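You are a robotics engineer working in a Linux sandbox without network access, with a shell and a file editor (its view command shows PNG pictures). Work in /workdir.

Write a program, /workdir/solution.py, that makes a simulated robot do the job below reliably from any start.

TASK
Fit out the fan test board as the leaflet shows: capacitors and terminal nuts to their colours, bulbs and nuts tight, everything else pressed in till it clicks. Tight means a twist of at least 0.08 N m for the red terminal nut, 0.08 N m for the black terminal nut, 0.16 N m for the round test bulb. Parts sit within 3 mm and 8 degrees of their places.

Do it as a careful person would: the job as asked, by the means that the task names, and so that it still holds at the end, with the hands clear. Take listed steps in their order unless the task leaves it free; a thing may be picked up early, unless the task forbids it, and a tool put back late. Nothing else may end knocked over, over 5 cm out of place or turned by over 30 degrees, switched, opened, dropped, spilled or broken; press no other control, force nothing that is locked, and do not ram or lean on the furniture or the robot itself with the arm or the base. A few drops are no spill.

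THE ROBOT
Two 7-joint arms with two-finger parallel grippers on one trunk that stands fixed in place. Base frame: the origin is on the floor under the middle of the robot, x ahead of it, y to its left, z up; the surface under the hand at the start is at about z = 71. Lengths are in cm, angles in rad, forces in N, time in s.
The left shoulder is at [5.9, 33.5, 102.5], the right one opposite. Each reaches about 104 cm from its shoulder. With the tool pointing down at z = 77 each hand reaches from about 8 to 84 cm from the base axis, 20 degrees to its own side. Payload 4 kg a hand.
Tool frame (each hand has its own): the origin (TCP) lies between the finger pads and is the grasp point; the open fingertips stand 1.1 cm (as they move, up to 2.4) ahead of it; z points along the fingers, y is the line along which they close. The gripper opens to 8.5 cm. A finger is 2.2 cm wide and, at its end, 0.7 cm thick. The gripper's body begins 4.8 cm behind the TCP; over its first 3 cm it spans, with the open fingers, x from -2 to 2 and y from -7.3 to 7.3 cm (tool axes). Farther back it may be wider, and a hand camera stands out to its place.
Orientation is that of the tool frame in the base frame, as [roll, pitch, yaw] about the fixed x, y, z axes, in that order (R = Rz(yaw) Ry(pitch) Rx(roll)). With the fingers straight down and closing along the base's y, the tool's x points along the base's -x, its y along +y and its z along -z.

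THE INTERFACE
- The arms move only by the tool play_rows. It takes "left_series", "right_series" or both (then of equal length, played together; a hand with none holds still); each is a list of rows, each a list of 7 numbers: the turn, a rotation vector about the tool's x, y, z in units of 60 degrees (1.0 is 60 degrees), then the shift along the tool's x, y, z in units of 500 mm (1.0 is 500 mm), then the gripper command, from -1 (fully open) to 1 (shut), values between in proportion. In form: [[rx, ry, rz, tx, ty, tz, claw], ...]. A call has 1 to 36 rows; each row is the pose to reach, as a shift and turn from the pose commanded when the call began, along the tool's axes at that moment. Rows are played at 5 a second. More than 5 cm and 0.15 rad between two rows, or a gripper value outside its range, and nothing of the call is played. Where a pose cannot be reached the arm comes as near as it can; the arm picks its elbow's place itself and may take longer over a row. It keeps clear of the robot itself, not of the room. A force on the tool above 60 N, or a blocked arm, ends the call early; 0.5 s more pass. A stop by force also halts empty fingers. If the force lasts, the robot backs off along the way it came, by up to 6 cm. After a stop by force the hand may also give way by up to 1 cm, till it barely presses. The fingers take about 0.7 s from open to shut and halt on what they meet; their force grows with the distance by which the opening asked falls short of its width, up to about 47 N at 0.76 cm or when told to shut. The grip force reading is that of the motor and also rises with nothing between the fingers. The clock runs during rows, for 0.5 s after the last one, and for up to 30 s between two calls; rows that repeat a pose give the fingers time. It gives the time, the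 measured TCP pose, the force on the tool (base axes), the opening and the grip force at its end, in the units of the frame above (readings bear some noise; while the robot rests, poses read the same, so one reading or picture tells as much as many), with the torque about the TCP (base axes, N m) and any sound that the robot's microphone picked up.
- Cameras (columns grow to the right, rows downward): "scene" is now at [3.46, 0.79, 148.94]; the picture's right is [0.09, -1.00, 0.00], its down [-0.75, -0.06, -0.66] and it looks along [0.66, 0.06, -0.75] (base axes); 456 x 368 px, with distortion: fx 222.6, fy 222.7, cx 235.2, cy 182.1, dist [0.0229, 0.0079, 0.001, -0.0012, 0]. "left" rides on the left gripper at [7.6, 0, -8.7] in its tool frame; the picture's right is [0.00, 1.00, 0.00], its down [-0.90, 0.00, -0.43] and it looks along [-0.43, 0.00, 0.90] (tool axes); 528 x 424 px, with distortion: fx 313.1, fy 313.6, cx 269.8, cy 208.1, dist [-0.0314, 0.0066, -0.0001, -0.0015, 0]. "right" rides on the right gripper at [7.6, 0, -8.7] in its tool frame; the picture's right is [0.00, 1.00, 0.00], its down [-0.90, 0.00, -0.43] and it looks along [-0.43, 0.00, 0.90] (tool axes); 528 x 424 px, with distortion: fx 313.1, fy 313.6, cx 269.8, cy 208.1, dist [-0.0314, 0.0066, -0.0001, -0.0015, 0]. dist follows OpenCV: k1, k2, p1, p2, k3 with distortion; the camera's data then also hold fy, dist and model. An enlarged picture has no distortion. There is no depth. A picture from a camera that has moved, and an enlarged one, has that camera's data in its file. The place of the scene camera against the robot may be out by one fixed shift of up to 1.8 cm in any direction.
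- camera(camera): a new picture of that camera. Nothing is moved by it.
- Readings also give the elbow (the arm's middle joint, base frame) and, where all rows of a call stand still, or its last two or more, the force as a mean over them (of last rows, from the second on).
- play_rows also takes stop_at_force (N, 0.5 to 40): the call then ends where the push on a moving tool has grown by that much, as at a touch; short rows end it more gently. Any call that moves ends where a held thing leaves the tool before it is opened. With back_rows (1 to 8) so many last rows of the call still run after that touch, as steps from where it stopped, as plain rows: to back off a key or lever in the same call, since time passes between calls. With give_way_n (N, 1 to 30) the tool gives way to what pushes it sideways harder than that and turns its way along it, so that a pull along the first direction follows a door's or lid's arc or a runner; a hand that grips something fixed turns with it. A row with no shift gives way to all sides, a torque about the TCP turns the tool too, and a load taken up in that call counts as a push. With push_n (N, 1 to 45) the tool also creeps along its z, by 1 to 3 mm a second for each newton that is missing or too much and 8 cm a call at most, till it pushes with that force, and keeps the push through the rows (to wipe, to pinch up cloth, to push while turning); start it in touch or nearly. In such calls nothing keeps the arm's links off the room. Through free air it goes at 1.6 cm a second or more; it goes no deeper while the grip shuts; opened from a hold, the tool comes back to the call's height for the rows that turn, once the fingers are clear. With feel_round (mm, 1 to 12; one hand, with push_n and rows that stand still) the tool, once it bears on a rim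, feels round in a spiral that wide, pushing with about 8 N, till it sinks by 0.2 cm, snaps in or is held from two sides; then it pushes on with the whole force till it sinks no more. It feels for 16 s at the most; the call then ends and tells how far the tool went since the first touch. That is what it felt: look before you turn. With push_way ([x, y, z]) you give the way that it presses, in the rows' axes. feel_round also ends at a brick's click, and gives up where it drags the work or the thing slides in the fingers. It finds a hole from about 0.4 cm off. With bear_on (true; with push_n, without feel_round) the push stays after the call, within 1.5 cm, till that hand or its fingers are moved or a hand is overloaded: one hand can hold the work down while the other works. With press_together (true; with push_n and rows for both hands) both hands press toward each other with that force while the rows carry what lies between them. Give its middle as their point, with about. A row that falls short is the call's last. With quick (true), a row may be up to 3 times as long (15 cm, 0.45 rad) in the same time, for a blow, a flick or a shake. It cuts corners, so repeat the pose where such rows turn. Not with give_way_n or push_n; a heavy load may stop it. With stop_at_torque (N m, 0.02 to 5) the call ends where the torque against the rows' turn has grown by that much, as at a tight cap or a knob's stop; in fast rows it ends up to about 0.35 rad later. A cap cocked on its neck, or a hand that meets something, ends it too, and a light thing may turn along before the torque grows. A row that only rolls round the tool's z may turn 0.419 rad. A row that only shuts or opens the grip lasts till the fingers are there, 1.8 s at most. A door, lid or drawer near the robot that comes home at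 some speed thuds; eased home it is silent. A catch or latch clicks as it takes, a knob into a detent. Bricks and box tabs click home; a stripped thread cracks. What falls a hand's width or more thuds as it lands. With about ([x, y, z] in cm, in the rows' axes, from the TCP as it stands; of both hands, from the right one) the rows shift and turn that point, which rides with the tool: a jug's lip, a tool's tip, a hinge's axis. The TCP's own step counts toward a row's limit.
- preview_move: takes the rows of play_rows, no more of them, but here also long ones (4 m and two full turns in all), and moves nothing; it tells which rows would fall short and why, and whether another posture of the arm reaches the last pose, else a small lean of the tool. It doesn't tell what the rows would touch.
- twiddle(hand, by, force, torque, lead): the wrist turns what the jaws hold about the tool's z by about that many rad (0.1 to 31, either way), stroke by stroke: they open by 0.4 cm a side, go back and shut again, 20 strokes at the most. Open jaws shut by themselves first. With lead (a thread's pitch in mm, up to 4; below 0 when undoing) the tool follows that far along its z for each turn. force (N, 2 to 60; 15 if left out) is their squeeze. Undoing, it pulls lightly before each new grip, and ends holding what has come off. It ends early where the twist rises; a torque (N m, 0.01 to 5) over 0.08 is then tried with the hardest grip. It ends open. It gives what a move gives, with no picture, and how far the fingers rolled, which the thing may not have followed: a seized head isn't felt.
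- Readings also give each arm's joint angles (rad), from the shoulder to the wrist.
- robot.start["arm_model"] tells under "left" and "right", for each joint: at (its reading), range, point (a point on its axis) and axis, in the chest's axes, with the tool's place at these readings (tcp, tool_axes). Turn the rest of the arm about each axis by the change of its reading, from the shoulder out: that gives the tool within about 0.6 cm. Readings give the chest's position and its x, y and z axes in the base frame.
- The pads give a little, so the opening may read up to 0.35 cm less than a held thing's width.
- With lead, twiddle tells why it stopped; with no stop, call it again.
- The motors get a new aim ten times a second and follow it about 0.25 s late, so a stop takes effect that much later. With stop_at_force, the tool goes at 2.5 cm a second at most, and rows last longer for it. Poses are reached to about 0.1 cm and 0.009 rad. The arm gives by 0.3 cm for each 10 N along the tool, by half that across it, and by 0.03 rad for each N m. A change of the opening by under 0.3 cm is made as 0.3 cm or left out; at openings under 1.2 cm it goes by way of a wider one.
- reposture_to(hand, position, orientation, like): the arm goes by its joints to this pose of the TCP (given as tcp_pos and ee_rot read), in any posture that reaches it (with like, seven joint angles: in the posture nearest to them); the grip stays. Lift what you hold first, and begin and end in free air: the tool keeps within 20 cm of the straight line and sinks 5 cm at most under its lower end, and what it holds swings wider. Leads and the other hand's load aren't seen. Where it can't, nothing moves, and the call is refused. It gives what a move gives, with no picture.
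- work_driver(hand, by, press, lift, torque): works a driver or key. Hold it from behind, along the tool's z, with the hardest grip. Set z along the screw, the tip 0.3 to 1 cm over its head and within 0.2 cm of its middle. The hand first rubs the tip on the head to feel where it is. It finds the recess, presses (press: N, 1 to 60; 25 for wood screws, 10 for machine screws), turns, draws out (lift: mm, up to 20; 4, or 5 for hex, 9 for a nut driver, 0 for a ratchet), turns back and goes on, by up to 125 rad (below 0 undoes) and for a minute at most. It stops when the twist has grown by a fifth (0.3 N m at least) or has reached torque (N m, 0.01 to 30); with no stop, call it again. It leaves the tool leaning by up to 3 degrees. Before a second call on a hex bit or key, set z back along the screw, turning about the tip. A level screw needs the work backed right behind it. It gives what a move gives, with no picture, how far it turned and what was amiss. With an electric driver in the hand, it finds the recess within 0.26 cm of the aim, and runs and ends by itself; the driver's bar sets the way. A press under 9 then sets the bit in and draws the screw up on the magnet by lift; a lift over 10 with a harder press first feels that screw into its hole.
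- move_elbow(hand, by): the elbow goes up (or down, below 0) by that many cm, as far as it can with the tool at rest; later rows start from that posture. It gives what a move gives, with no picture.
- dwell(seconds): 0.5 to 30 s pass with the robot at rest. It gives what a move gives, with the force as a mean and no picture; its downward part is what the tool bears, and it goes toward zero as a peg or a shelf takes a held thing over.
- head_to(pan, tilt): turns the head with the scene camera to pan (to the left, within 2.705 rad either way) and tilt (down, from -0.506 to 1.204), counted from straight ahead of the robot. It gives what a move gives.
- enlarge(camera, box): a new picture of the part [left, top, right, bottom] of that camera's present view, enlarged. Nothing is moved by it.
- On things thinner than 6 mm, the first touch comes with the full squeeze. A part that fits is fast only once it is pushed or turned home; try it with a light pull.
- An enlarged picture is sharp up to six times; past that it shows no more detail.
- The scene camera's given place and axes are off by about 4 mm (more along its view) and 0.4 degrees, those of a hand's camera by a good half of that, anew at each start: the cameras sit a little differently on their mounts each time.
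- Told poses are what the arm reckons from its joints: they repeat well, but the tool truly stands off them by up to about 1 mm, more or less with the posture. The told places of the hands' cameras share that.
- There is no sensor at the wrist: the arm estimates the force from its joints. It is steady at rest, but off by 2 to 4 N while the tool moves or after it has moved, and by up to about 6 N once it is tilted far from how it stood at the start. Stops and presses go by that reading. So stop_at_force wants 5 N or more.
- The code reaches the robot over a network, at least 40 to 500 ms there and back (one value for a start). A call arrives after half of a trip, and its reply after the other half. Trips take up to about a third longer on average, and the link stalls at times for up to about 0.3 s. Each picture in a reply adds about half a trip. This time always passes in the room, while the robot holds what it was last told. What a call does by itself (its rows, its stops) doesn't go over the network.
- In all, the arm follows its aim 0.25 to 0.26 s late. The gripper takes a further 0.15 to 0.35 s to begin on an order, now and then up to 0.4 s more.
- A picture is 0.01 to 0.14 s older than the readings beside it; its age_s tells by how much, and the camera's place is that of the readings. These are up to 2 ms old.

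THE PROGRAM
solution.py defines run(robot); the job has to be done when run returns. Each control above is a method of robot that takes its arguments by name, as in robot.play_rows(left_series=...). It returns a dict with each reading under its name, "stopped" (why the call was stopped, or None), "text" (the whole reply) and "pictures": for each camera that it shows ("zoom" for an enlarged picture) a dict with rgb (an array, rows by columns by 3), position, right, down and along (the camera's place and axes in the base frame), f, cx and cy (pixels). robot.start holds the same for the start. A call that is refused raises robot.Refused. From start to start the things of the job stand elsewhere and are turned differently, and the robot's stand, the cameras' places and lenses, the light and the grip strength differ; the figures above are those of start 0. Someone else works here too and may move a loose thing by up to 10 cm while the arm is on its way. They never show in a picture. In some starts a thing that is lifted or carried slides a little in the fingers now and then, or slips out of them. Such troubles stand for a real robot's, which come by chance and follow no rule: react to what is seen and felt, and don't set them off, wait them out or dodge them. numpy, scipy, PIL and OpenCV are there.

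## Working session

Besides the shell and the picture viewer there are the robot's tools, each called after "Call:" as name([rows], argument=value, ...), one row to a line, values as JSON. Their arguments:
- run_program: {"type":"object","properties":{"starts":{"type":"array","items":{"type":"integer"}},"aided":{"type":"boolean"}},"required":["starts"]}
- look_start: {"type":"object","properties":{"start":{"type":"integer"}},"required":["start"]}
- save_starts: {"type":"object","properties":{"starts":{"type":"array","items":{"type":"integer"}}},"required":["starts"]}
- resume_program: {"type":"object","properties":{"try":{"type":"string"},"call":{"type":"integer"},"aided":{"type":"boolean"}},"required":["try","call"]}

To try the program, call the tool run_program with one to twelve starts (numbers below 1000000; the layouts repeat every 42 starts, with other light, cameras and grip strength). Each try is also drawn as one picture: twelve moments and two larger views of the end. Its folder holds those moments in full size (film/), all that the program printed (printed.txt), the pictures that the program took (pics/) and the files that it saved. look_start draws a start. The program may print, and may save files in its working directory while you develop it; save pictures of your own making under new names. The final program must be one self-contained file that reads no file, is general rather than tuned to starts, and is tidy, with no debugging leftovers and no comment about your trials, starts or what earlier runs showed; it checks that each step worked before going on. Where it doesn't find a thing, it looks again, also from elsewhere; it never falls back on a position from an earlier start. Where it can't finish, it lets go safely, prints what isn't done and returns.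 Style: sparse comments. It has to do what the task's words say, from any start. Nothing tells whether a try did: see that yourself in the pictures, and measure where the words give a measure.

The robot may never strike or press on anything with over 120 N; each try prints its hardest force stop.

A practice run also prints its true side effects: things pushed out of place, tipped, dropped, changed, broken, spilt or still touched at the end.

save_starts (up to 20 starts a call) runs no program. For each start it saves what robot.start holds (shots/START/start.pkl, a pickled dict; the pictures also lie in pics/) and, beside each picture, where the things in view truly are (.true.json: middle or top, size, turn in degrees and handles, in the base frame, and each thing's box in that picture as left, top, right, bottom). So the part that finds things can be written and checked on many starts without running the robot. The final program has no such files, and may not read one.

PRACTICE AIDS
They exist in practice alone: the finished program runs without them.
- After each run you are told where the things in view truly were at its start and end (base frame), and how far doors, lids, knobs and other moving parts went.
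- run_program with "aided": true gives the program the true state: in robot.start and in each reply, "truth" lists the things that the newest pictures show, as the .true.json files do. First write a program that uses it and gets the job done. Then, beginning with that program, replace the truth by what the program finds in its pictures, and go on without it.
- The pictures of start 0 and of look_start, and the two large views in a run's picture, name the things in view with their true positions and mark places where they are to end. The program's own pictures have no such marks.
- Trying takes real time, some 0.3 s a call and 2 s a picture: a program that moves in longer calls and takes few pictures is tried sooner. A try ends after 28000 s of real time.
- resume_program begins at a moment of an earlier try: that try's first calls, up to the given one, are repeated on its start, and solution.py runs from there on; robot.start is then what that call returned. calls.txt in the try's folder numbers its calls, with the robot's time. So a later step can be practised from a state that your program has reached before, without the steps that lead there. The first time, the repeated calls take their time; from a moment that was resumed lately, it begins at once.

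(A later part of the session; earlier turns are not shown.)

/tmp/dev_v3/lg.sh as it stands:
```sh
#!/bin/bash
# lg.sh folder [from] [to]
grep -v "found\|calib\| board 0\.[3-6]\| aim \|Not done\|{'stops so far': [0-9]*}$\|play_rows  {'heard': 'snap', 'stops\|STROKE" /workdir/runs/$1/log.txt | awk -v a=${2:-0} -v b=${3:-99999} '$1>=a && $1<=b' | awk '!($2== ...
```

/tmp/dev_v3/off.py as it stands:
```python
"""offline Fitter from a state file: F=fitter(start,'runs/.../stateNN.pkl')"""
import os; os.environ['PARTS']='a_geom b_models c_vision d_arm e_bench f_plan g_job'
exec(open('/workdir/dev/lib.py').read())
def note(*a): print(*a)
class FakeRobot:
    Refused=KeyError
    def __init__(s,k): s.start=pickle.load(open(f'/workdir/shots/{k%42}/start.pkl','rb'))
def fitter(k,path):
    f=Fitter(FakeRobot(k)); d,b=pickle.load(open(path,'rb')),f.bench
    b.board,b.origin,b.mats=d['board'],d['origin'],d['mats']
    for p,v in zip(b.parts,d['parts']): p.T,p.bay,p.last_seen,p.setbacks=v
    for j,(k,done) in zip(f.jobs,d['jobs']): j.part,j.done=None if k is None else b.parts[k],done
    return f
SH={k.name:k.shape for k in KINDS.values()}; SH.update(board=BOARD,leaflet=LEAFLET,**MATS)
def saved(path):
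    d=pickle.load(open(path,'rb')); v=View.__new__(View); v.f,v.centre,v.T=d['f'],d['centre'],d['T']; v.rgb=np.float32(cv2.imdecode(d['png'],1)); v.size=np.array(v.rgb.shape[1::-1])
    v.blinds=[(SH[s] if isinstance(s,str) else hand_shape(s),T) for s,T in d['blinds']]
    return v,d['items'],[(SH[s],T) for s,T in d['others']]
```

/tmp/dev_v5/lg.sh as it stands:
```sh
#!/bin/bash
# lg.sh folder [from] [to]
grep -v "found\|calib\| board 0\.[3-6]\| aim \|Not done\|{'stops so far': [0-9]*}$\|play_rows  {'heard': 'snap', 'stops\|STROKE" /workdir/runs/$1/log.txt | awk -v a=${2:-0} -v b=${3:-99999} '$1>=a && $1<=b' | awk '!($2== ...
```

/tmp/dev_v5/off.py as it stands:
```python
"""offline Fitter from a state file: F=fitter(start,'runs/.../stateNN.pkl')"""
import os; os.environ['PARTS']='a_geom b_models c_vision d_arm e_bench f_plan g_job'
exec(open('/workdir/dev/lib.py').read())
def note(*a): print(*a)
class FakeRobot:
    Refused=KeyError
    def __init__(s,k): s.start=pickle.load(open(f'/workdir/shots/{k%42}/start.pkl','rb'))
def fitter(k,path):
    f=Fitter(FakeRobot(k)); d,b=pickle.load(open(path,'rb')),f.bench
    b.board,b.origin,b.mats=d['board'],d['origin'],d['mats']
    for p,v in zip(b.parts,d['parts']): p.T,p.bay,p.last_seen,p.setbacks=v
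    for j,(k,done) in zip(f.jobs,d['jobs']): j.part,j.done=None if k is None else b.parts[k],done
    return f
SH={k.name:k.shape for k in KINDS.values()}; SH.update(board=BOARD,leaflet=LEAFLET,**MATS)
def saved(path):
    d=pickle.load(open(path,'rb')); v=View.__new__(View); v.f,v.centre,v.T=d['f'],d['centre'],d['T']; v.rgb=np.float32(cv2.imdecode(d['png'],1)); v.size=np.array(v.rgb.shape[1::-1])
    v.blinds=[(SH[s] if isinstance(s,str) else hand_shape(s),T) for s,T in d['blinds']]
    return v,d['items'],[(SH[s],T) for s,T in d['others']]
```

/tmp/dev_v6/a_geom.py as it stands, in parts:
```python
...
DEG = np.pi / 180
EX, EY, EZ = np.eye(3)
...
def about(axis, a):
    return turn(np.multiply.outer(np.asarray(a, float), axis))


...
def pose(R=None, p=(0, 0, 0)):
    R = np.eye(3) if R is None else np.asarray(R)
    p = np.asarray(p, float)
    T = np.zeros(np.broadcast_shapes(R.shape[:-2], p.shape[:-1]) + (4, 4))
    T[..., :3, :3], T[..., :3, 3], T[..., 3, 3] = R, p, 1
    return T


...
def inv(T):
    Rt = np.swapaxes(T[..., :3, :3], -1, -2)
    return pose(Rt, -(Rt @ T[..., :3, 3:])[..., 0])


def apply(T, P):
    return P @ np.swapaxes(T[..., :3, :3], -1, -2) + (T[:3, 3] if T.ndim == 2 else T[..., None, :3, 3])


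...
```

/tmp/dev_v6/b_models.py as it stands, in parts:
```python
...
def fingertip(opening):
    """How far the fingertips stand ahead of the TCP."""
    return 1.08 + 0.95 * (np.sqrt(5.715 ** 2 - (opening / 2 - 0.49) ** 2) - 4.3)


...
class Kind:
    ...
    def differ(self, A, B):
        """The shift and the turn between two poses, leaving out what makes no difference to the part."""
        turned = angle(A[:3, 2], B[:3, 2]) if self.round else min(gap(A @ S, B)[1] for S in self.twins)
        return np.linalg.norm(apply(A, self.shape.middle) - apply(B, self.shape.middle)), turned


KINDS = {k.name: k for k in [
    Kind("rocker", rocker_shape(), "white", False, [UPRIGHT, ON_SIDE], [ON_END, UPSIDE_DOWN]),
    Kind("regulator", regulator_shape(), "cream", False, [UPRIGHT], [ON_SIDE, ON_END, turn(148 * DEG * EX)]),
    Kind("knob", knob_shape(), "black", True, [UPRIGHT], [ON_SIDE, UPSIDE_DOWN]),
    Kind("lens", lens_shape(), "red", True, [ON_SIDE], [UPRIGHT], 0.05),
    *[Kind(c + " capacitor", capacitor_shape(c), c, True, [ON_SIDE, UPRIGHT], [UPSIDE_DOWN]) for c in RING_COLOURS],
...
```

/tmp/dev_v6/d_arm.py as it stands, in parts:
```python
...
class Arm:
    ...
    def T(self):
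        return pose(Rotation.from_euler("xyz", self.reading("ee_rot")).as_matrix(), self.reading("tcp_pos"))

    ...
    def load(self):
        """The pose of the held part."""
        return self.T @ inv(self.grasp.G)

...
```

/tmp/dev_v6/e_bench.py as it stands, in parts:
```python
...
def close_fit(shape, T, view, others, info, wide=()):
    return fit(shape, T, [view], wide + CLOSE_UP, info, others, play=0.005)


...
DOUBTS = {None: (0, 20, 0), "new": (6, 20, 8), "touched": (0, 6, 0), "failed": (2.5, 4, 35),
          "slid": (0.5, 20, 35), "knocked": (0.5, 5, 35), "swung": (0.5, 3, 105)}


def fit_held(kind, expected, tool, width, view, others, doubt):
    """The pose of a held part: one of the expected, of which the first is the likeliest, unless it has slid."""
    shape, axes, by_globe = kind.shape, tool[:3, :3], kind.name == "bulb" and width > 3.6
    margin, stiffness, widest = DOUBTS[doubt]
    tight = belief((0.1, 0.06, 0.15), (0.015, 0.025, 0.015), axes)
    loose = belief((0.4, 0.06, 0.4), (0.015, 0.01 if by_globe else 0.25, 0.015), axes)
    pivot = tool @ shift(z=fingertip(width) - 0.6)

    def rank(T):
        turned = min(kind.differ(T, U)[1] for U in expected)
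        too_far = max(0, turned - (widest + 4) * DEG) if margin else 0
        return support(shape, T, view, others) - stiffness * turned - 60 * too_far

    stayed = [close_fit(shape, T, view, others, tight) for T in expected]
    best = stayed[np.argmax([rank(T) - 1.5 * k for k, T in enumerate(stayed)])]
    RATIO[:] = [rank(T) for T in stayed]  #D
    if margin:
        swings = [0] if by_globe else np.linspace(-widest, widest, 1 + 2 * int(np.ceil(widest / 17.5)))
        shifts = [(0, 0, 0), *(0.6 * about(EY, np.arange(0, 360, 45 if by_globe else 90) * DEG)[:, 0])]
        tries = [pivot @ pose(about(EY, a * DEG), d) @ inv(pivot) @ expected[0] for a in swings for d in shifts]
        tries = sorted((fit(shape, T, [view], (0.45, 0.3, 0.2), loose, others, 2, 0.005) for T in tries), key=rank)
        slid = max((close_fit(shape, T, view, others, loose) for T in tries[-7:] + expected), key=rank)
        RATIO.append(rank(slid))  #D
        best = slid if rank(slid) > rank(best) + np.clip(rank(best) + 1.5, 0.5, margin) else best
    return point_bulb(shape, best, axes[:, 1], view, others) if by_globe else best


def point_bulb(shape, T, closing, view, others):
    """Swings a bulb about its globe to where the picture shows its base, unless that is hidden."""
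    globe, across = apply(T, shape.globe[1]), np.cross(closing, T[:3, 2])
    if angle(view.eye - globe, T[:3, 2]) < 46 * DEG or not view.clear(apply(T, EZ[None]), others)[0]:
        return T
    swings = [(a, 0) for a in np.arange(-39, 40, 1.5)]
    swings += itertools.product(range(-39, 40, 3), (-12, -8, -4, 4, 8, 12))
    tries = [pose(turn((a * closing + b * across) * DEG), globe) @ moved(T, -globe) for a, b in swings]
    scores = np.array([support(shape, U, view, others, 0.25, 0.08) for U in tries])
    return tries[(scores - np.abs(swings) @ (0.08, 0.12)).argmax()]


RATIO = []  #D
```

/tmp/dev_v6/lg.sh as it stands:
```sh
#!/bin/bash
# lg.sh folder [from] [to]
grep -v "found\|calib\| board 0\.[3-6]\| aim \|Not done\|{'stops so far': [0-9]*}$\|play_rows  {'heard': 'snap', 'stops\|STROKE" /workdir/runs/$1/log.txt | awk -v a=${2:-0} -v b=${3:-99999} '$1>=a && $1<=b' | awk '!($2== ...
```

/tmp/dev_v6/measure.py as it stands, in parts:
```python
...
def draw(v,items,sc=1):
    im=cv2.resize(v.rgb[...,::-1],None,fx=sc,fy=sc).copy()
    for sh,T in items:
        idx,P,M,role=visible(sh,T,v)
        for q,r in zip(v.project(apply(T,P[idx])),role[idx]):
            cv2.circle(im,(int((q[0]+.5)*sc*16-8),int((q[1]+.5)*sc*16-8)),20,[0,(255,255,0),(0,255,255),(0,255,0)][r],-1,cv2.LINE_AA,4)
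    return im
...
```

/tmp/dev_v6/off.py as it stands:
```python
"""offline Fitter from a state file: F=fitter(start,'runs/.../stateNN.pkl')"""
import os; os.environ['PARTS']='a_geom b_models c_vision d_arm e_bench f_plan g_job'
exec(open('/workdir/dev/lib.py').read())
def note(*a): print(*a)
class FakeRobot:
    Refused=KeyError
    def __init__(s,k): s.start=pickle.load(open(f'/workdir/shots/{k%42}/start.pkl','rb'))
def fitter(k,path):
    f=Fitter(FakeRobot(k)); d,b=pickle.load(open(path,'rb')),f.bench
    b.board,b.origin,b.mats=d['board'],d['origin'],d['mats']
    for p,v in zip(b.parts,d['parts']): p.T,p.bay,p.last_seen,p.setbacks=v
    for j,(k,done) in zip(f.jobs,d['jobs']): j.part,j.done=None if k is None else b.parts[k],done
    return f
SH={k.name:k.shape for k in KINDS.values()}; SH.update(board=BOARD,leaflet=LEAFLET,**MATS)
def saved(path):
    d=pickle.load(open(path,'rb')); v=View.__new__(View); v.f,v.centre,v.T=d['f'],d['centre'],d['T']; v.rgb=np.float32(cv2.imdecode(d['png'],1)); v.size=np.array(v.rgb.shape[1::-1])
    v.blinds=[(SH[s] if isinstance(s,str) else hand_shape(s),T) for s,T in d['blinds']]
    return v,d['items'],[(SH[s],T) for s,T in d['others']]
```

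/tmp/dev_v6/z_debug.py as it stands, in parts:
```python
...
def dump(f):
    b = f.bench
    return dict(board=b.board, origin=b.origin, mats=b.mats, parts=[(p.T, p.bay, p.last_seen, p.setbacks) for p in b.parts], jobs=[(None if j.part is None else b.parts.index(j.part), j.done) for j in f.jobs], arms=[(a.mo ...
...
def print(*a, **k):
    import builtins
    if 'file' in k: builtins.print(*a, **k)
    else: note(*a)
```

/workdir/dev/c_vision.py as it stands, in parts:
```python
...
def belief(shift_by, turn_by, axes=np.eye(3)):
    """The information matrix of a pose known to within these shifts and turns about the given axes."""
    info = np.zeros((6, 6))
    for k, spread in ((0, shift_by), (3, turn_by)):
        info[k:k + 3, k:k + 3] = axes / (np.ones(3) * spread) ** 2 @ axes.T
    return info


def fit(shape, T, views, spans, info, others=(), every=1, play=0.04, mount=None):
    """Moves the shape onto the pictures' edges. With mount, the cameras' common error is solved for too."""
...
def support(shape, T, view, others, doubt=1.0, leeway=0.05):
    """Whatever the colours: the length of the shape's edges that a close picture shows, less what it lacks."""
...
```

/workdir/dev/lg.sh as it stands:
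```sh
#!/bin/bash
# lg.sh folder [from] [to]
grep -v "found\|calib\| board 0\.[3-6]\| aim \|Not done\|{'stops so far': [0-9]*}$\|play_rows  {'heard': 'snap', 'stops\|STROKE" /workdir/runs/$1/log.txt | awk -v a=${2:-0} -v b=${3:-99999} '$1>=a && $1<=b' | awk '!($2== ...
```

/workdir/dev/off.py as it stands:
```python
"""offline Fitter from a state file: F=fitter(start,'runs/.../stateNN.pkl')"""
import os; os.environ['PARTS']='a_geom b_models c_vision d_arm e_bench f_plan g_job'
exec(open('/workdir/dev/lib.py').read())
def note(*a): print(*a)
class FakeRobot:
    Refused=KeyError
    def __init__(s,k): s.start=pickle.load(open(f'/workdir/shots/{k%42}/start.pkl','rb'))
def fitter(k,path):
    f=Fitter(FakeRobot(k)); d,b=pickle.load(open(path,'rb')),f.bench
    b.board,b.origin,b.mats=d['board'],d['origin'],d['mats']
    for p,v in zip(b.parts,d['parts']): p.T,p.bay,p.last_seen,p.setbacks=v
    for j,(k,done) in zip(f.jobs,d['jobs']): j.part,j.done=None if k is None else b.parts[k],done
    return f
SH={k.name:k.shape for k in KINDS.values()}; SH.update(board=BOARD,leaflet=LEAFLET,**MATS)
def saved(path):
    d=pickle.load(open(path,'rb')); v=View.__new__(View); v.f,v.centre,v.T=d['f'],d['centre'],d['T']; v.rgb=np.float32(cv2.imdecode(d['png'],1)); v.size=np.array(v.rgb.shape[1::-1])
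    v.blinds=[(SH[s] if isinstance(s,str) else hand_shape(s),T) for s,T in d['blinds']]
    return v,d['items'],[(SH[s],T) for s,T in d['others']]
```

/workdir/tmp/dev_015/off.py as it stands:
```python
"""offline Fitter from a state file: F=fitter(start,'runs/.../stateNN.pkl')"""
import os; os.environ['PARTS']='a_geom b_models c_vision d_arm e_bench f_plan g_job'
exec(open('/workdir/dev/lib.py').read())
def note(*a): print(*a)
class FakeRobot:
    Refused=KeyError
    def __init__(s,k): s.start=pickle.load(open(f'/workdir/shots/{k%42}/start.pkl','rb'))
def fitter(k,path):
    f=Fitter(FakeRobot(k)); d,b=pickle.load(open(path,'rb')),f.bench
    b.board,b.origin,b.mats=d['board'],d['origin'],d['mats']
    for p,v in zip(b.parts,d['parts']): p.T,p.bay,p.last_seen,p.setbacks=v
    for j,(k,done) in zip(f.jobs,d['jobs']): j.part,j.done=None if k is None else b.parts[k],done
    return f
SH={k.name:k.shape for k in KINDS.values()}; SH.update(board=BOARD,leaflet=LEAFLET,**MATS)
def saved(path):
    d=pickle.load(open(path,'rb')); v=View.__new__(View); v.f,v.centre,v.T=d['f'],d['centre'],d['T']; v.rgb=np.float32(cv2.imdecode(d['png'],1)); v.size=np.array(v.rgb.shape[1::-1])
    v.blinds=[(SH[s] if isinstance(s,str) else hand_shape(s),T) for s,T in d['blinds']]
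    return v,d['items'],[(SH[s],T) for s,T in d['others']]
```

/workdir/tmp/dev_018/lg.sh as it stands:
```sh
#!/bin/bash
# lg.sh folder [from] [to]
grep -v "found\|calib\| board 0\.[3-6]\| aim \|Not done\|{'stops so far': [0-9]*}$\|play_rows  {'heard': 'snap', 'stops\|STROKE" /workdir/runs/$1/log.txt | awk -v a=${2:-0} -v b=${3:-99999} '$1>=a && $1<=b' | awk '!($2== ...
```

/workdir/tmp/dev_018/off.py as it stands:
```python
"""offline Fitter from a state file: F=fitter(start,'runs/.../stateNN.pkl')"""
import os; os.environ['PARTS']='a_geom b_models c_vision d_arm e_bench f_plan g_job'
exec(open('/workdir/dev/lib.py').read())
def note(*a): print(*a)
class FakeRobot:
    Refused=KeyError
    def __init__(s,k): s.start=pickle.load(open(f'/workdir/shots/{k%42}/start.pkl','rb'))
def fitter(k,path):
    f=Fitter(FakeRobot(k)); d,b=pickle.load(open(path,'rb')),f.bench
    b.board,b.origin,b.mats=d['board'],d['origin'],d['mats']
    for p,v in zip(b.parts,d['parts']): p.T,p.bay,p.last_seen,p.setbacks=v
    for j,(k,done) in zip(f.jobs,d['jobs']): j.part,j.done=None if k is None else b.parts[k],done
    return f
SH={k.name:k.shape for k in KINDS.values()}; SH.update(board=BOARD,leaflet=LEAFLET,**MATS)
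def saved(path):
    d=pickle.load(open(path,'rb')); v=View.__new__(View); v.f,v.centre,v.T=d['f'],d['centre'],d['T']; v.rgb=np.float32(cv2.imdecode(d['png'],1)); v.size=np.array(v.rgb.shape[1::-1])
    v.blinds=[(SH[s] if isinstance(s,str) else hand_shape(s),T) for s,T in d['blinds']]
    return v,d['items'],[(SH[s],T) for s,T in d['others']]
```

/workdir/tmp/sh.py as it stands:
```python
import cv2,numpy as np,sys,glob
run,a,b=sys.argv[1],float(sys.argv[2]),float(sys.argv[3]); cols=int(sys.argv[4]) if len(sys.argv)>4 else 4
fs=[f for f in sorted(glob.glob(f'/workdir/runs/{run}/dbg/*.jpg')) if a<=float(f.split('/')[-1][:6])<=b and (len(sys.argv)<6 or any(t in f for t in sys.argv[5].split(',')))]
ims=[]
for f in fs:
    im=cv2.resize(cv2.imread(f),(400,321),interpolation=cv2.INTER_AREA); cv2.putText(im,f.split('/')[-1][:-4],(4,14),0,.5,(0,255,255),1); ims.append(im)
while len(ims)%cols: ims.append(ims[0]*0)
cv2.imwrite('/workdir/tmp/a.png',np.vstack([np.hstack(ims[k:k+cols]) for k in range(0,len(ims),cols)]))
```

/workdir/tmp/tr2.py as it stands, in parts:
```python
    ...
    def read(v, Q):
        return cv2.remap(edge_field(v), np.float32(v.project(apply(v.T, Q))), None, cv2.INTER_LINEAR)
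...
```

```bash
cd /workdir; W=170 dev/lg.sh 023_start30 590 740; echo; W=170 dev/lg.sh 023_start28 1070 1220; python3 tmp/sh.py 023_start30 600 700 4
```

```text
 590.1 sees 0.71 [0.11 0.04]
 598.8 > hand over left 2.9 w 2.4 0.5
 606.0 in hand 0.14 None slid [0.01 0.09] [-8.9 -6.1] [ 0.03 0.02 -0.86] [ 0. -11.6 -0.1] SLID
 606.0 > hand over left 3.6 w 2.4 0.5
 608.5 in hand 0.07 None None [0.39 0.39] [-3.5] [ 0.01 -0.01 0.01] [-0. 0. 0.] 
 618.0 taker sees 0.01 [-0.01 -0.07 -0.01]
 624.1 BAD WIDTH 0.0 2.4
 632.3 SETBACK the left hand missed the white capacitor
 633.3 > hand over left 5.1 w 2.4 0.5
 635.0 in hand 0.1 failed failed [0.38 0.38] [-5.7 -5.2 -2.9] [-0.09 -0.05 0.67] [-0. 10. 0.3] SLID
 635.0 > hand over left 4.5 w 2.4 0.5
 638.5 in hand 0.05 None slid [0.19 0.19] [-7.6 -3.7] [-0.18 -0.01 -0.78] [-0. 1. 0.1] SLID
 638.5 > hand over left 4.8 w 2.4 0.5
 640.8 in hand 0.04 None None [0.57 0.57] [-5.] [-0. -0.02 -0.02] [-0. -0.1 0.1] 
 649.5 taker sees 0.03 [ 0.02 -0.02 0.01]
 660.6 SETBACK the left hand missed the white capacitor
 683.6 board moved [-0.13 -0.21 0.01] [-0. -0. -0.]
 683.6 inspect [ 53.94 -13.85 71. ] missing []
 683.6 > pick right 6.1 w 2.4 ([ 54.7, -14. , 74.6]), 'tilt', 18) 0.5
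 693.1 sees 0.72 [0.05 0.01]
 701.8 > hand over left 5.6 w 2.4 0.5
 716.7 taker sees 0.07 [-0.2 -0.01 -0.11]
 731.2 FAITH white capacitor 0.91 -1.0
 731.2 in hand 0.09 new new [ 6.6 14.7] [-0.31 -0.03 0.11] [ 0.9 0.5 -0. ] SLID
 731.2 > insert left 3.6 w 2.4 ([67.3, 8.3, 80.7]), 'tilt', 1) 0.5
 734.4 FAITH white capacitor -0.09 -1.0
 734.4 in hand 0.35 None None [0.66 0.66] [18.5] [ 0.01 0.01 -0.01] [-179.7 0. 1.1] SLID
 734.4 > hand over right 5.9 w 2.4 0.5

 1074.4 sees 0.47 [0.09 0.01]
 1082.2 > hand over right 3.3 w 2.0 0.5
 1086.9 in hand 0.1 None slid [0.11 0.34] [-2.7 -2.7] [-0.02 -0. -0.03] [ 0. 0.1 -0. ] SLID
 1097.2 taker sees 0.05 [-0. 0.07 -0. ]
 1102.9 BAD WIDTH 0.0 2.0
 1112.4 SETBACK the right hand missed the fuse
 1113.3 > hand over right 4.5 w 1.2 0.5
 1114.7 in hand 0.21 failed failed [0.88 0.88] [-3.8 -4.6 0.9] [0.16 0.01 0.62] [ 0.1 29.7 -0. ] SLID
 1114.7 > hand over right 4.4 w 1.2 0.5
 1128.6 taker sees 0.22 [ 0.07 -0.03 0.03]
 1134.3 BAD WIDTH 0.0 1.2
 1144.3 SETBACK the right hand missed the fuse
 1145.1 > set down left 0.8 w 4.6 ([ 46.4, -33.1, 74.8]), 'tilt', 30) 0.5
 1147.5 in hand 0.38 failed failed [0.71 0.71] [ 6.6 -1.8 15.6] [0.04 0.01 0.71] [ 0. -27.1 -0.1] SLID
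 1150.0 ! left play_rows {'left hand out of reach, approached as far as the arm can': 'row 4 (row 4: joint 4 at its end (1 is at the shoulder); short by 0.5 cm and 0.122 
 1175.2 board moved [0.08 0.05 0.02] [-0. -0. 0.3]
 1175.2 inspect [ 46.39 -33.91 70.99] missing ['green capacitor']
 1175.2 > pick right 6.4 w 4.6 ([ 46.2, -33.9, 74.2]), 'tilt', 1) 0.5
 1183.6 sees 0.6 [0.06 0.03]
 1191.7 > hand over left 6.1 w 2.0 0.5
 1208.5 taker sees 0.52 [-0.06 0.26 -0.03]
```

View /workdir/tmp/a.png

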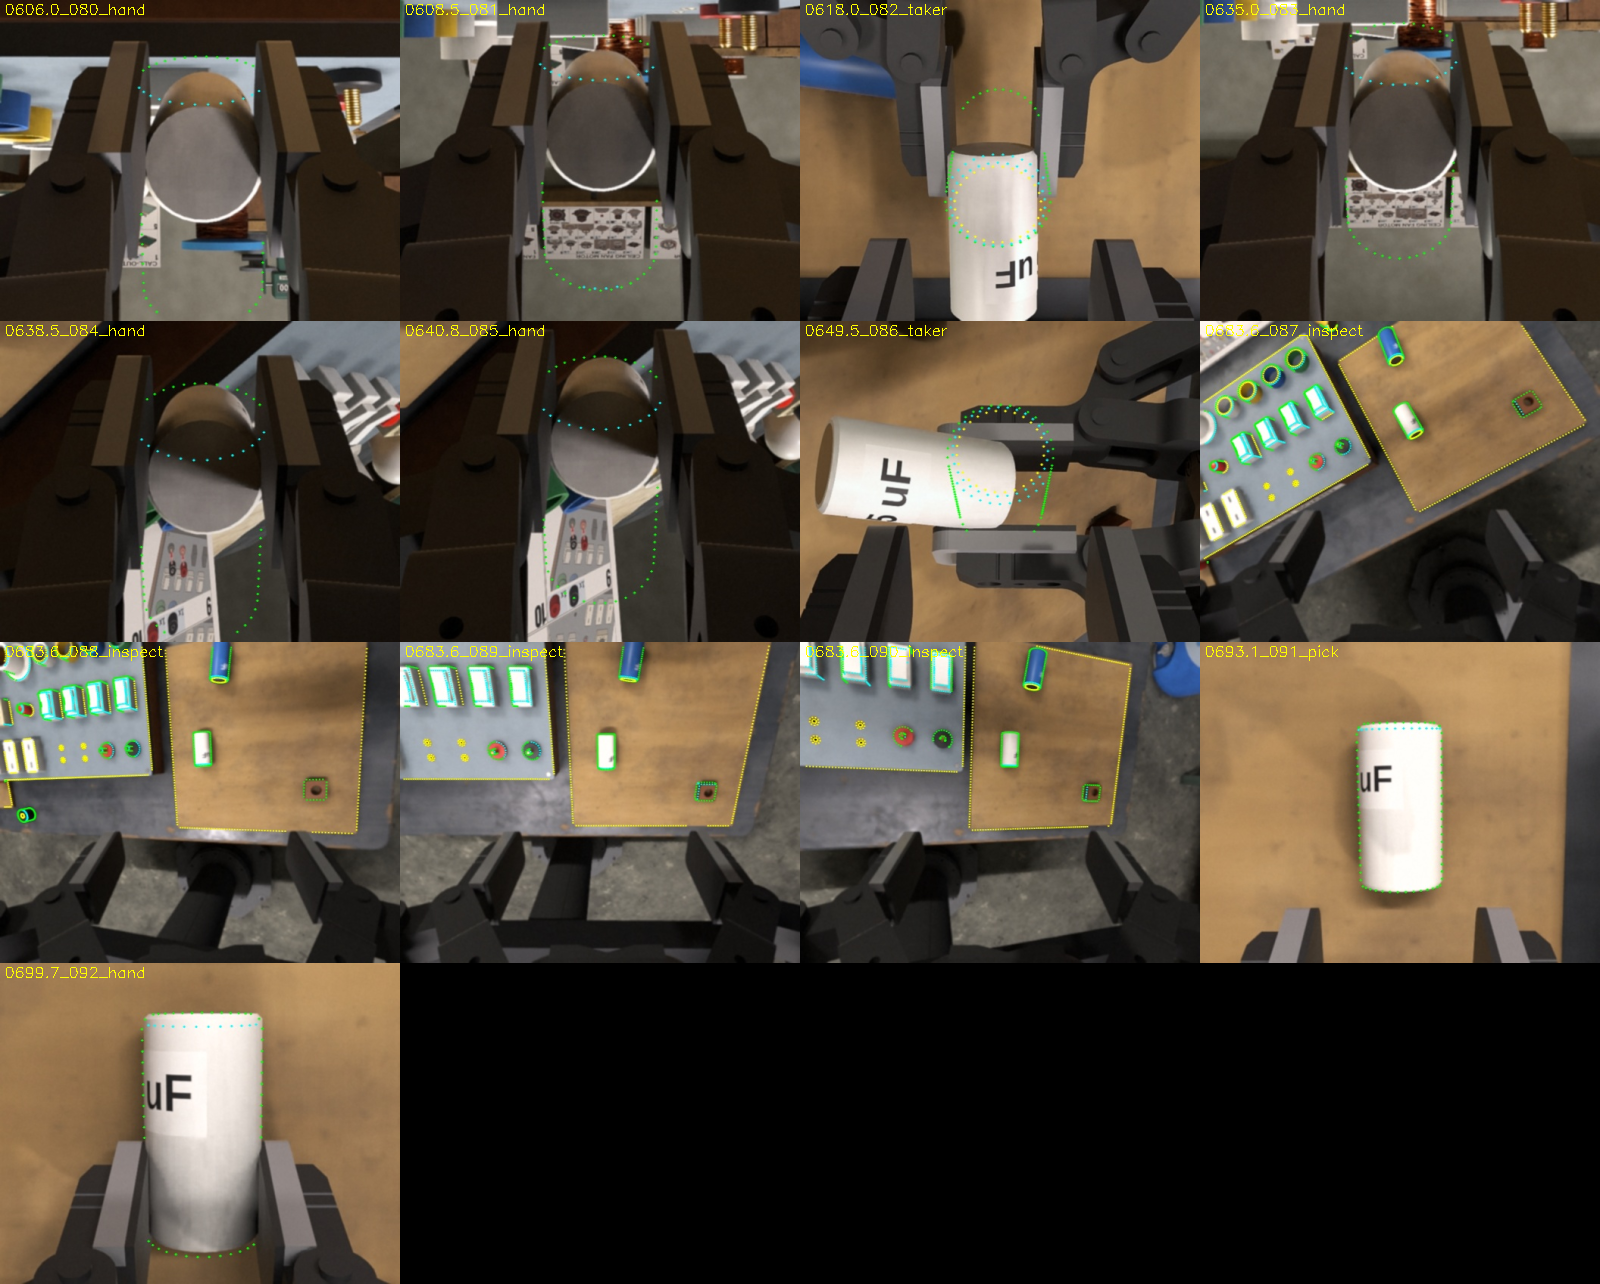

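```bash
cd /workdir; python3 - <<'E'
p='dev/e_bench.py'; s=open(p).read()
s=s.replace('def fit_held(','def fit_held_old(',1)
old=s[s.index('def fit_held_old('):s.index('def point_bulb(')]
open('tmp/old_fit.py','w').write(old)
new='''def fit_held(kind, expected, tool, width, view, others, doubt):
    """The pose of a held part: one of the expected, of which the first is the likeliest, unless it has slid."""
    shape, axes, by_globe = kind.shape, tool[:3, :3], kind.name == "bulb" and width > 3.6
    margin, stiffness, widest = DOUBTS[doubt]
    tight = belief((0.1, 0.06, 0.15), (0.015, 0.025, 0.015), axes)
    loose = belief((0.4, 0.06, 0.4), (0.015, 0.01 if by_globe else 0.25, 0.015), axes)
    core = apply(inv(tool) @ expected[0], kind.core)
    outside = np.maximum(np.abs(core[:, 0]) - 1.1, core[:, 2] - fingertip(width)).clip(0)
    pivot = tool @ pose(None, core[outside < outside.min() + 0.1].mean(0))

    def rank(T):
        turned = min(kind.differ(T, U)[1] for U in expected)
        too_far = max(0, turned - (widest + 4) * DEG) if margin else 0
        return support(shape, T, view, others) - stiffness * turned - 60 * too_far

    stayed = [close_fit(shape, T, view, others, tight) for T in expected]
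    best = stayed[np.argmax([rank(T) - 1.5 * k for k, T in enumerate(stayed)])]
    RATIO[:] = [rank(T) for T in stayed]  #D
    if margin:
        swings = [0] if by_globe else np.linspace(-widest, widest, 1 + 2 * int(np.ceil(widest / 17.5)))
        shifts = [(0, 0, 0), *(0.6 * about(EY, np.arange(0, 360, 45 if by_globe else 90) * DEG)[:, 0])]
        tries = [pivot @ pose(about(EY, a * DEG), d) @ inv(pivot) @ expected[0] for a in swings for d in shifts]
        tries = sorted((fit(shape, T, [view], (0.45, 0.3, 0.2), loose, others, 2, 0.005) for T in tries), key=rank)
        slid = max((close_fit(shape, T, view, others, loose) for T in tries[-7:] + expected), key=rank)
        RATIO.append(rank(slid))  #D
        best = slid if rank(slid) > rank(best) + np.clip(rank(best) + 1.5, 0.5, margin) else best
    return point_bulb(shape, best, axes[:, 1], view, others) if by_globe else best


'''
s=s.replace(old,new).replace('"swung": (0.5, 3, 105)','"swung": (0.5, 3, 122)')
open(p,'w').write(s)
E
cat > tmp/t_slid.py <<'E'
exec(open('/workdir/dev/off.py').read()); exec(open('/workdir/tmp/old_fit.py').read())
import glob,re
cases=[]
for run in sorted(glob.glob('runs/02[123]_start*')):
    hands=sorted(glob.glob(run+'/dbg/*_hand.pkl')); lines=[l for l in open(run+'/log.txt') if ' in hand ' in l]
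    if len(hands)!=len(lines): print('skip',run,len(hands),len(lines)); continue
    bad=False
    for k,l in enumerate(lines):
        w=l.split()
        if w[4]=='new': base=k; bad=False
        elif w[5] in ('slid','knocked','failed','swung') or (run[5:8]=='021' and 'SLID' in l): cases.append((hands[k-1],hands[k],w[5]))
print(len(cases)); out=[]
for n,(a,b,doubt) in enumerate(cases):
    if n%2!=int(sys.argv[1]): continue
    va,ia,_=saved(a); v,ib,others=saved(b)
    if ia[0][0]!=ib[0][0]: continue
    kind=KINDS[ib[0][0]]; tool=v.blinds[0][1]; width=-2*v.blinds[0][0].corners[0][:,1].max(); exp=[v.T@inv(va.T)@ia[0][1]]
    if kind.name=='bulb' and width>3.6: continue
    doubt=doubt if doubt in DOUBTS else 'slid'
    A=fit_held_old(kind,exp,tool,width,v,others,doubt); B=fit_held(kind,exp,tool,width,v,others,doubt); C=fit_held(kind,exp,tool,width,v,others,'swung')
    S=[support(kind.shape,T,v,others) for T in (A,B,C)]
    print(n,b[5:17],b.split('/')[-1][:6],kind.name,doubt,np.round(S,1),'turn',[round(kind.differ(T,exp[0])[1]/DEG) for T in (A,B,C)],'AB',np.round(kind.differ(A,B),2),'BC',np.round(kind.differ(B,C),2),flush=True)
    out.append((n,b,A,B,C))
pickle.dump(out,open(f'tmp/slid{sys.argv[1]}.pkl','wb'))
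E
(python3 tmp/t_slid.py 0 > tmp/o1.txt 2>&1 &) ; python3 tmp/t_slid.py 1 > tmp/o2.txt 2>&1; sleep 15; cat tmp/o1.txt tmp/o2.txt | sort -n
```

```text
5 021_start15/ 0330.9 rocker slid [13.1 13.1 13.1] turn [0, 0, 0] AB [0.02 0.  ] BC [0. 0.]
6 021_start3/d 0304.0 rocker slid [12.6 12.6 12.6] turn [0, 0, 0] AB [0. 0.] BC [0. 0.]
7 021_start3/d 0489.4 regulator slid [17.1 17.1 17.1] turn [1, 1, 1] AB [0. 0.] BC [0. 0.]
8 021_start3/d 0878.5 blue capacitor slid [20.3 20.3 20.3] turn [0, 0, 0] AB [0. 0.] BC [0. 0.]
9 021_start3/d 1244.3 fuse slid [8.6 8.3 8.6] turn [4, 1, 4] AB [0.16 0.08] BC [0.16 0.08]
10 021_start3/d 1333.7 link slid [5.4 5.4 5.4] turn [1, 1, 1] AB [0. 0.] BC [0. 0.]
14 021_start5/d 0885.7 blue capacitor slid [6.9 6.9 6.9] turn [0, 0, 0] AB [0. 0.] BC [0. 0.]
15 021_start5/d 0922.3 blue capacitor slid [7.8 8.5 8.5] turn [0, 0, 1] AB [0.01 0.  ] BC [0.01 0.  ]
18 021_start6/d 0584.4 lens slid [6.4 6.4 6.4] turn [0, 0, 0] AB [0. 0.] BC [0. 0.]
19 021_start6/d 0854.9 blue capacitor slid [25.4 25.  23. ] turn [1, 1, 0] AB [0.02 0.  ] BC [0.03 0.01]
20 021_start6/d 1211.1 link slid [11.2 11.2 11.3] turn [0, 0, 1] AB [0. 0.] BC [0.04 0.02]
28 021_start9/d 0373.1 rocker slid [15.1 15.1 15.1] turn [2, 2, 2] AB [0. 0.] BC [0. 0.]
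29 021_start9/d 0402.3 rocker slid [14.7 14.7 14.7] turn [2, 2, 2] AB [0. 0.] BC [0. 0.]
30 021_start9/d 1060.3 fuse slid [12.1 12.1 15.4] turn [0, 0, 23] AB [0. 0.] BC [0.88 0.4 ]
31 021_start9/d 1088.0 fuse slid [15.6 15.8 15.7] turn [3, 3, 3] AB [0.01 0.  ] BC [0. 0.]
34 023_start20/ 0415.3 rocker failed [12.4 12.3 12.3] turn [11, 11, 11] AB [0.01 0.01] BC [0. 0.]
35 023_start20/ 0933.4 green capacitor knocked [18.7 18.7 18.8] turn [8, 7, 7] AB [0.03 0.01] BC [0. 0.]
36 023_start22/ 0884.3 fuse knocked [12.9 10.4 10.4] turn [10, 0, 0] AB [0.73 0.17] BC [0. 0.]
37 023_start22/ 0886.9 fuse failed [9.3 9.3 9.3] turn [0, 0, 0] AB [0. 0.] BC [0. 0.]
38 023_start22/ 0903.6 fuse failed [10.3 10.3 11.5] turn [0, 0, 0] AB [0. 0.] BC [0.01 0.  ]
39 023_start22/ 0924.0 fuse failed [16.5 16.4 16.3] turn [11, 11, 11] AB [0.01 0.  ] BC [0. 0.]
40 023_start22/ 1138.2 link slid [9.2 9.5 9.5] turn [3, 5, 5] AB [0.11 0.03] BC [0. 0.]
42 023_start23/ 0866.0 green capacitor failed [16.9 16.9 18.8] turn [0, 0, 17] AB [0. 0.] BC [0.71 0.29]
45 023_start27/ 0677.8 white capacitor slid [20.7 20.8 20.8] turn [0, 0, 0] AB [0. 0.] BC [0. 0.]
46 023_start27/ 1039.4 fuse slid [6.3 6.3 6.9] turn [0, 0, 1] AB [0. 0.] BC [0.1  0.01]
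47 023_start28/ 1086.9 fuse slid [1.7 1.7 4.1] turn [5, 5, 30] AB [0. 0.] BC [0.41 0.61]
48 023_start28/ 1114.7 fuse failed [4.1 3.7 4. ] turn [30, 30, 30] AB [0.08 0.  ] BC [0.01 0.  ]
49 023_start28/ 1147.5 fuse failed [15.5 15.6 15.3] turn [27, 27, 27] AB [0.05 0.01] BC [0.05 0.01]
50 023_start28/ 1243.1 fuse failed [4.1 7.  7. ] turn [0, 2, 3] AB [0.25 0.04] BC [0. 0.]
51 023_start28/ 1256.0 fuse failed [7.  6.8 6.8] turn [3, 2, 3] AB [0.03 0.02] BC [0.03 0.02]
52 023_start28/ 1382.8 black nut slid [12.2 12.2 12.2] turn [0, 0, 0] AB [0. 0.] BC [0. 0.]
53 023_start30/ 0355.6 rocker slid [16.4 15.4 15.1] turn [4, 4, 4] AB [0.02 0.  ] BC [0. 0.]
54 023_start30/ 0541.1 lens slid [4.1 4.1 4.1] turn [2, 2, 2] AB [0. 0.] BC [0. 0.]
55 023_start30/ 0606.0 white capacitor slid [-4.3 -4.3  1.9] turn [4, 4, 29] AB [0. 0.] BC [1.13 0.57]
56 023_start30/ 0635.0 white capacitor failed [-2.4 -2.4  6.8] turn [5, 5, 54] AB [0. 0.] BC [0.21 1.03]
57 023_start30/ 0638.5 white capacitor slid [-5.  -5.  10.3] turn [5, 5, 46] AB [0. 0.] BC [1.24 0.88]
58 023_start30/ 1122.8 fuse slid [16.8 16.8 16.8] turn [3, 2, 3] AB [0.01 0.  ] BC [0. 0.]
60
60
```

```bash
cd /workdir; cat > tmp/v_slid.py <<'E'
exec(open('/workdir/dev/off.py').read())
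R={r[0]:r for k in (0,1) for r in pickle.load(open(f'tmp/slid{k}.pkl','rb'))}
ims=[]
for n in map(int,sys.argv[1:]):
    _,b,A,B,C=R[n]; v,ib,o=saved(b); sh=SH[ib[0][0]]
    for t,T in (('B',B),('C',C)):
        im=cv2.resize(draw(v,[(sh,T)],1,others=o),(400,321),interpolation=cv2.INTER_AREA); cv2.putText(im,f'{n}{t}',(4,14),0,.5,(0,255,255),1); ims.append(im)
while len(ims)%4: ims.append(ims[0]*0)
cv2.imwrite('tmp/a.png',np.vstack([np.hstack(ims[k:k+4]) for k in range(0,len(ims),4)]))
E
python3 tmp/v_slid.py 55 56 57 47 48 30 42 36; ls runs/022_start50/dbg | head -3; grep -c skip tmp/o1.txt
```

```text
0048.4_001_survey.jpg
0048.4_002_survey.jpg
0048.4_003_survey.jpg
0
```

View /workdir/tmp/a.png

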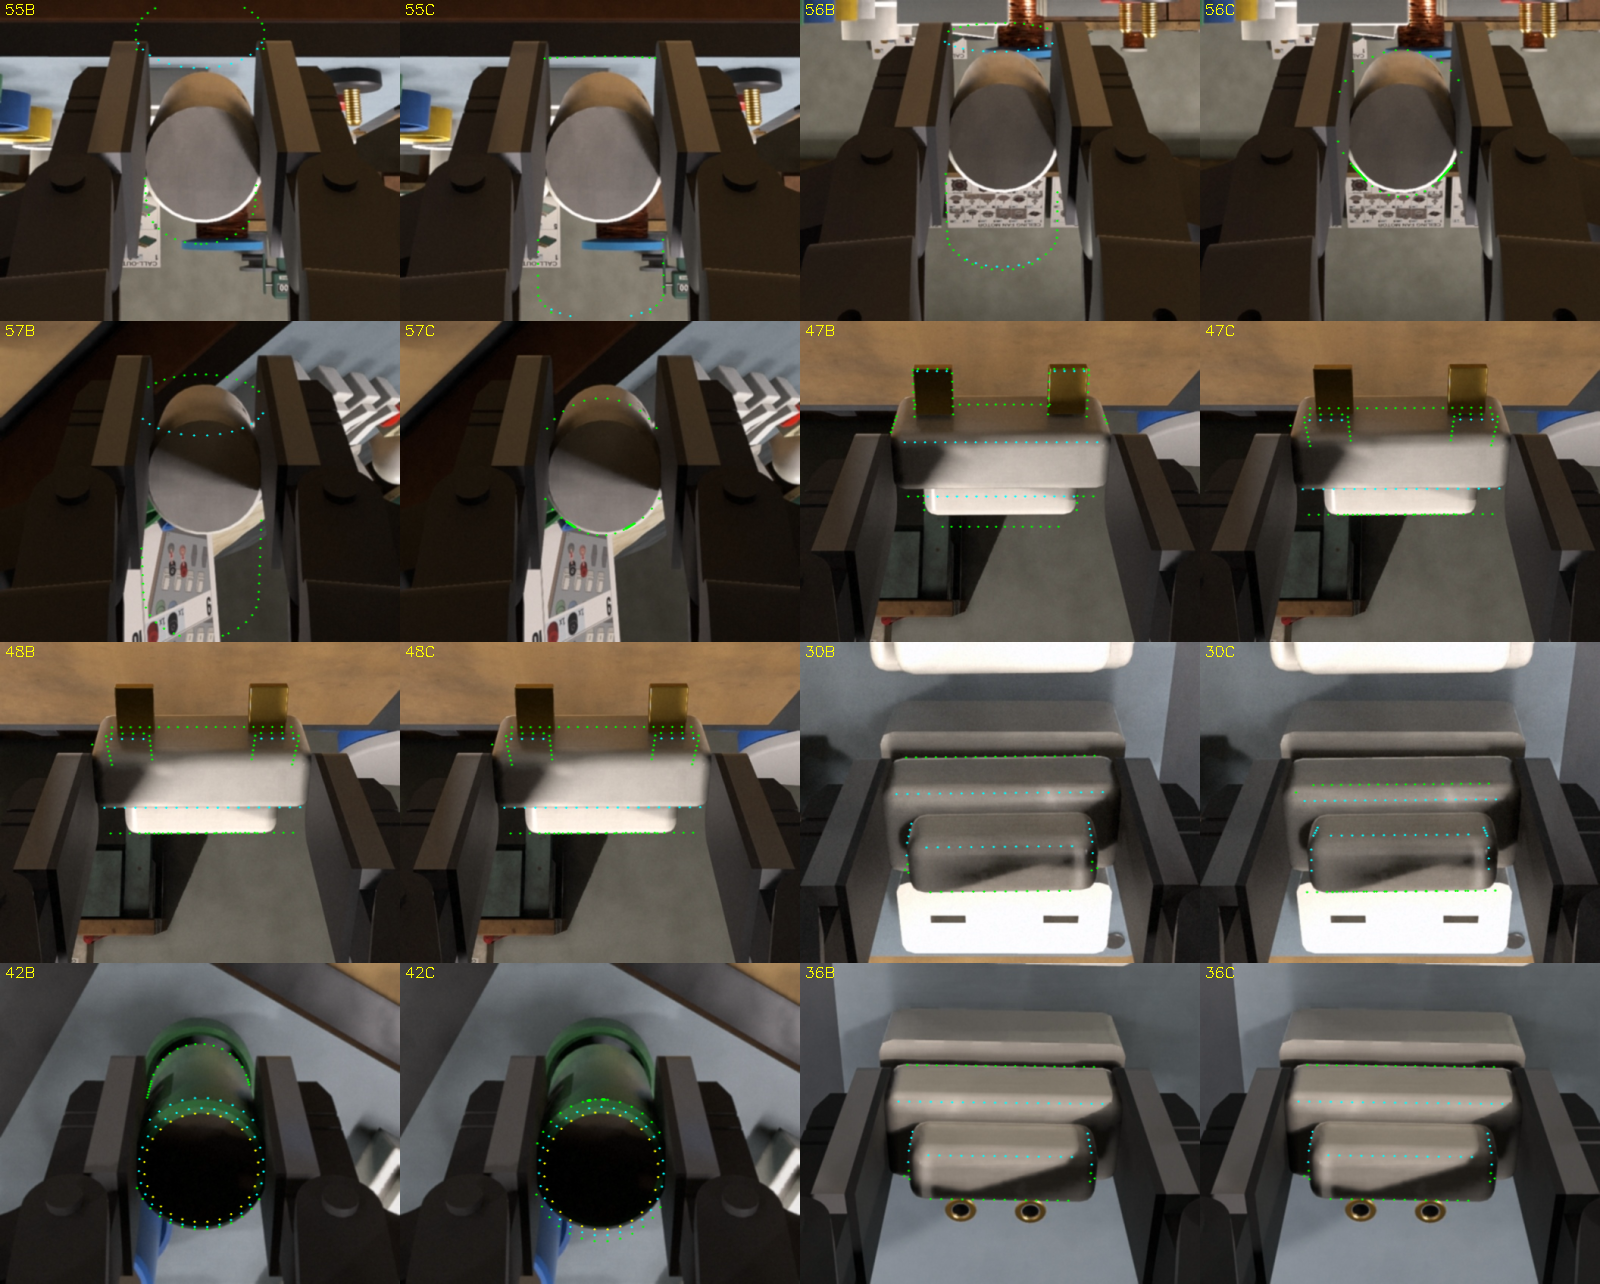

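```bash
cd /workdir; W=170 dev/lg.sh 023_start30 734 830; python3 tmp/sh.py 023_start30 700 860 4
```

```text
 734.4 FAITH white capacitor -0.09 -1.0
 734.4 in hand 0.35 None None [0.66 0.66] [18.5] [ 0.01 0.01 -0.01] [-179.7 0. 1.1] SLID
 734.4 > hand over right 5.9 w 2.4 0.5
 745.9 FAITH white capacitor -2.84 -2.93
 745.9 in hand 0.25 None None [0.59 0.59] [7.8] [ 0.04 -0. 0.07] [180. -0. -0.5] SLID
 745.9 > insert left 3.6 w 2.4 ([67.4, 8.3, 80.8]), 'tilt', 1) 0.5
 757.2 FAITH white capacitor 2.82 -0.02
 759.5 FAITH white capacitor 2.82 -0.0
 764.8 TOUCH white capacitor -0.09 of 1.3 [ 0.09 -0.03]
 772.5 FELT -0.84 [0.35 0.02]
 772.5 FAITH white capacitor 2.72 -0.09
 775.3 PUSHED white capacitor [ 0.39 -0.01 0.26] 0.1 False [-5.4 2.6 24.7]
 788.8 thumb touches 0.49 expected 0.28
 790.7 ! left play_rows stopped in row 6 (left hand): the force on the tool passed its limit at 60 N (the readings are from after the {'heard': 'snap'}
 790.7 THUMB white capacitor left 0 35 [-0.07 -0.21 0.09] True [-0.4 0.2 -0.2]
 794.8 ===== 8 yellow capacitor at (7.2, -4.7) on the board cpu 60 real 917
 794.8 > pick right 3.7 w 2.4 ([76.3, -9.7, 73.9]), 'tilt', 13) 0.5
 806.2 sees 0.75 [0.14 0.01]
 814.6 > hand over left 3.2 w 2.4 0.5
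 819.9 in hand 0.19 None None [0.53 0.53] [10.7] [-0. 0. -0.] [-0. -0. 0.] 
 829.6 taker sees 0.76 [ 0.09 -0.25 0.03]
```

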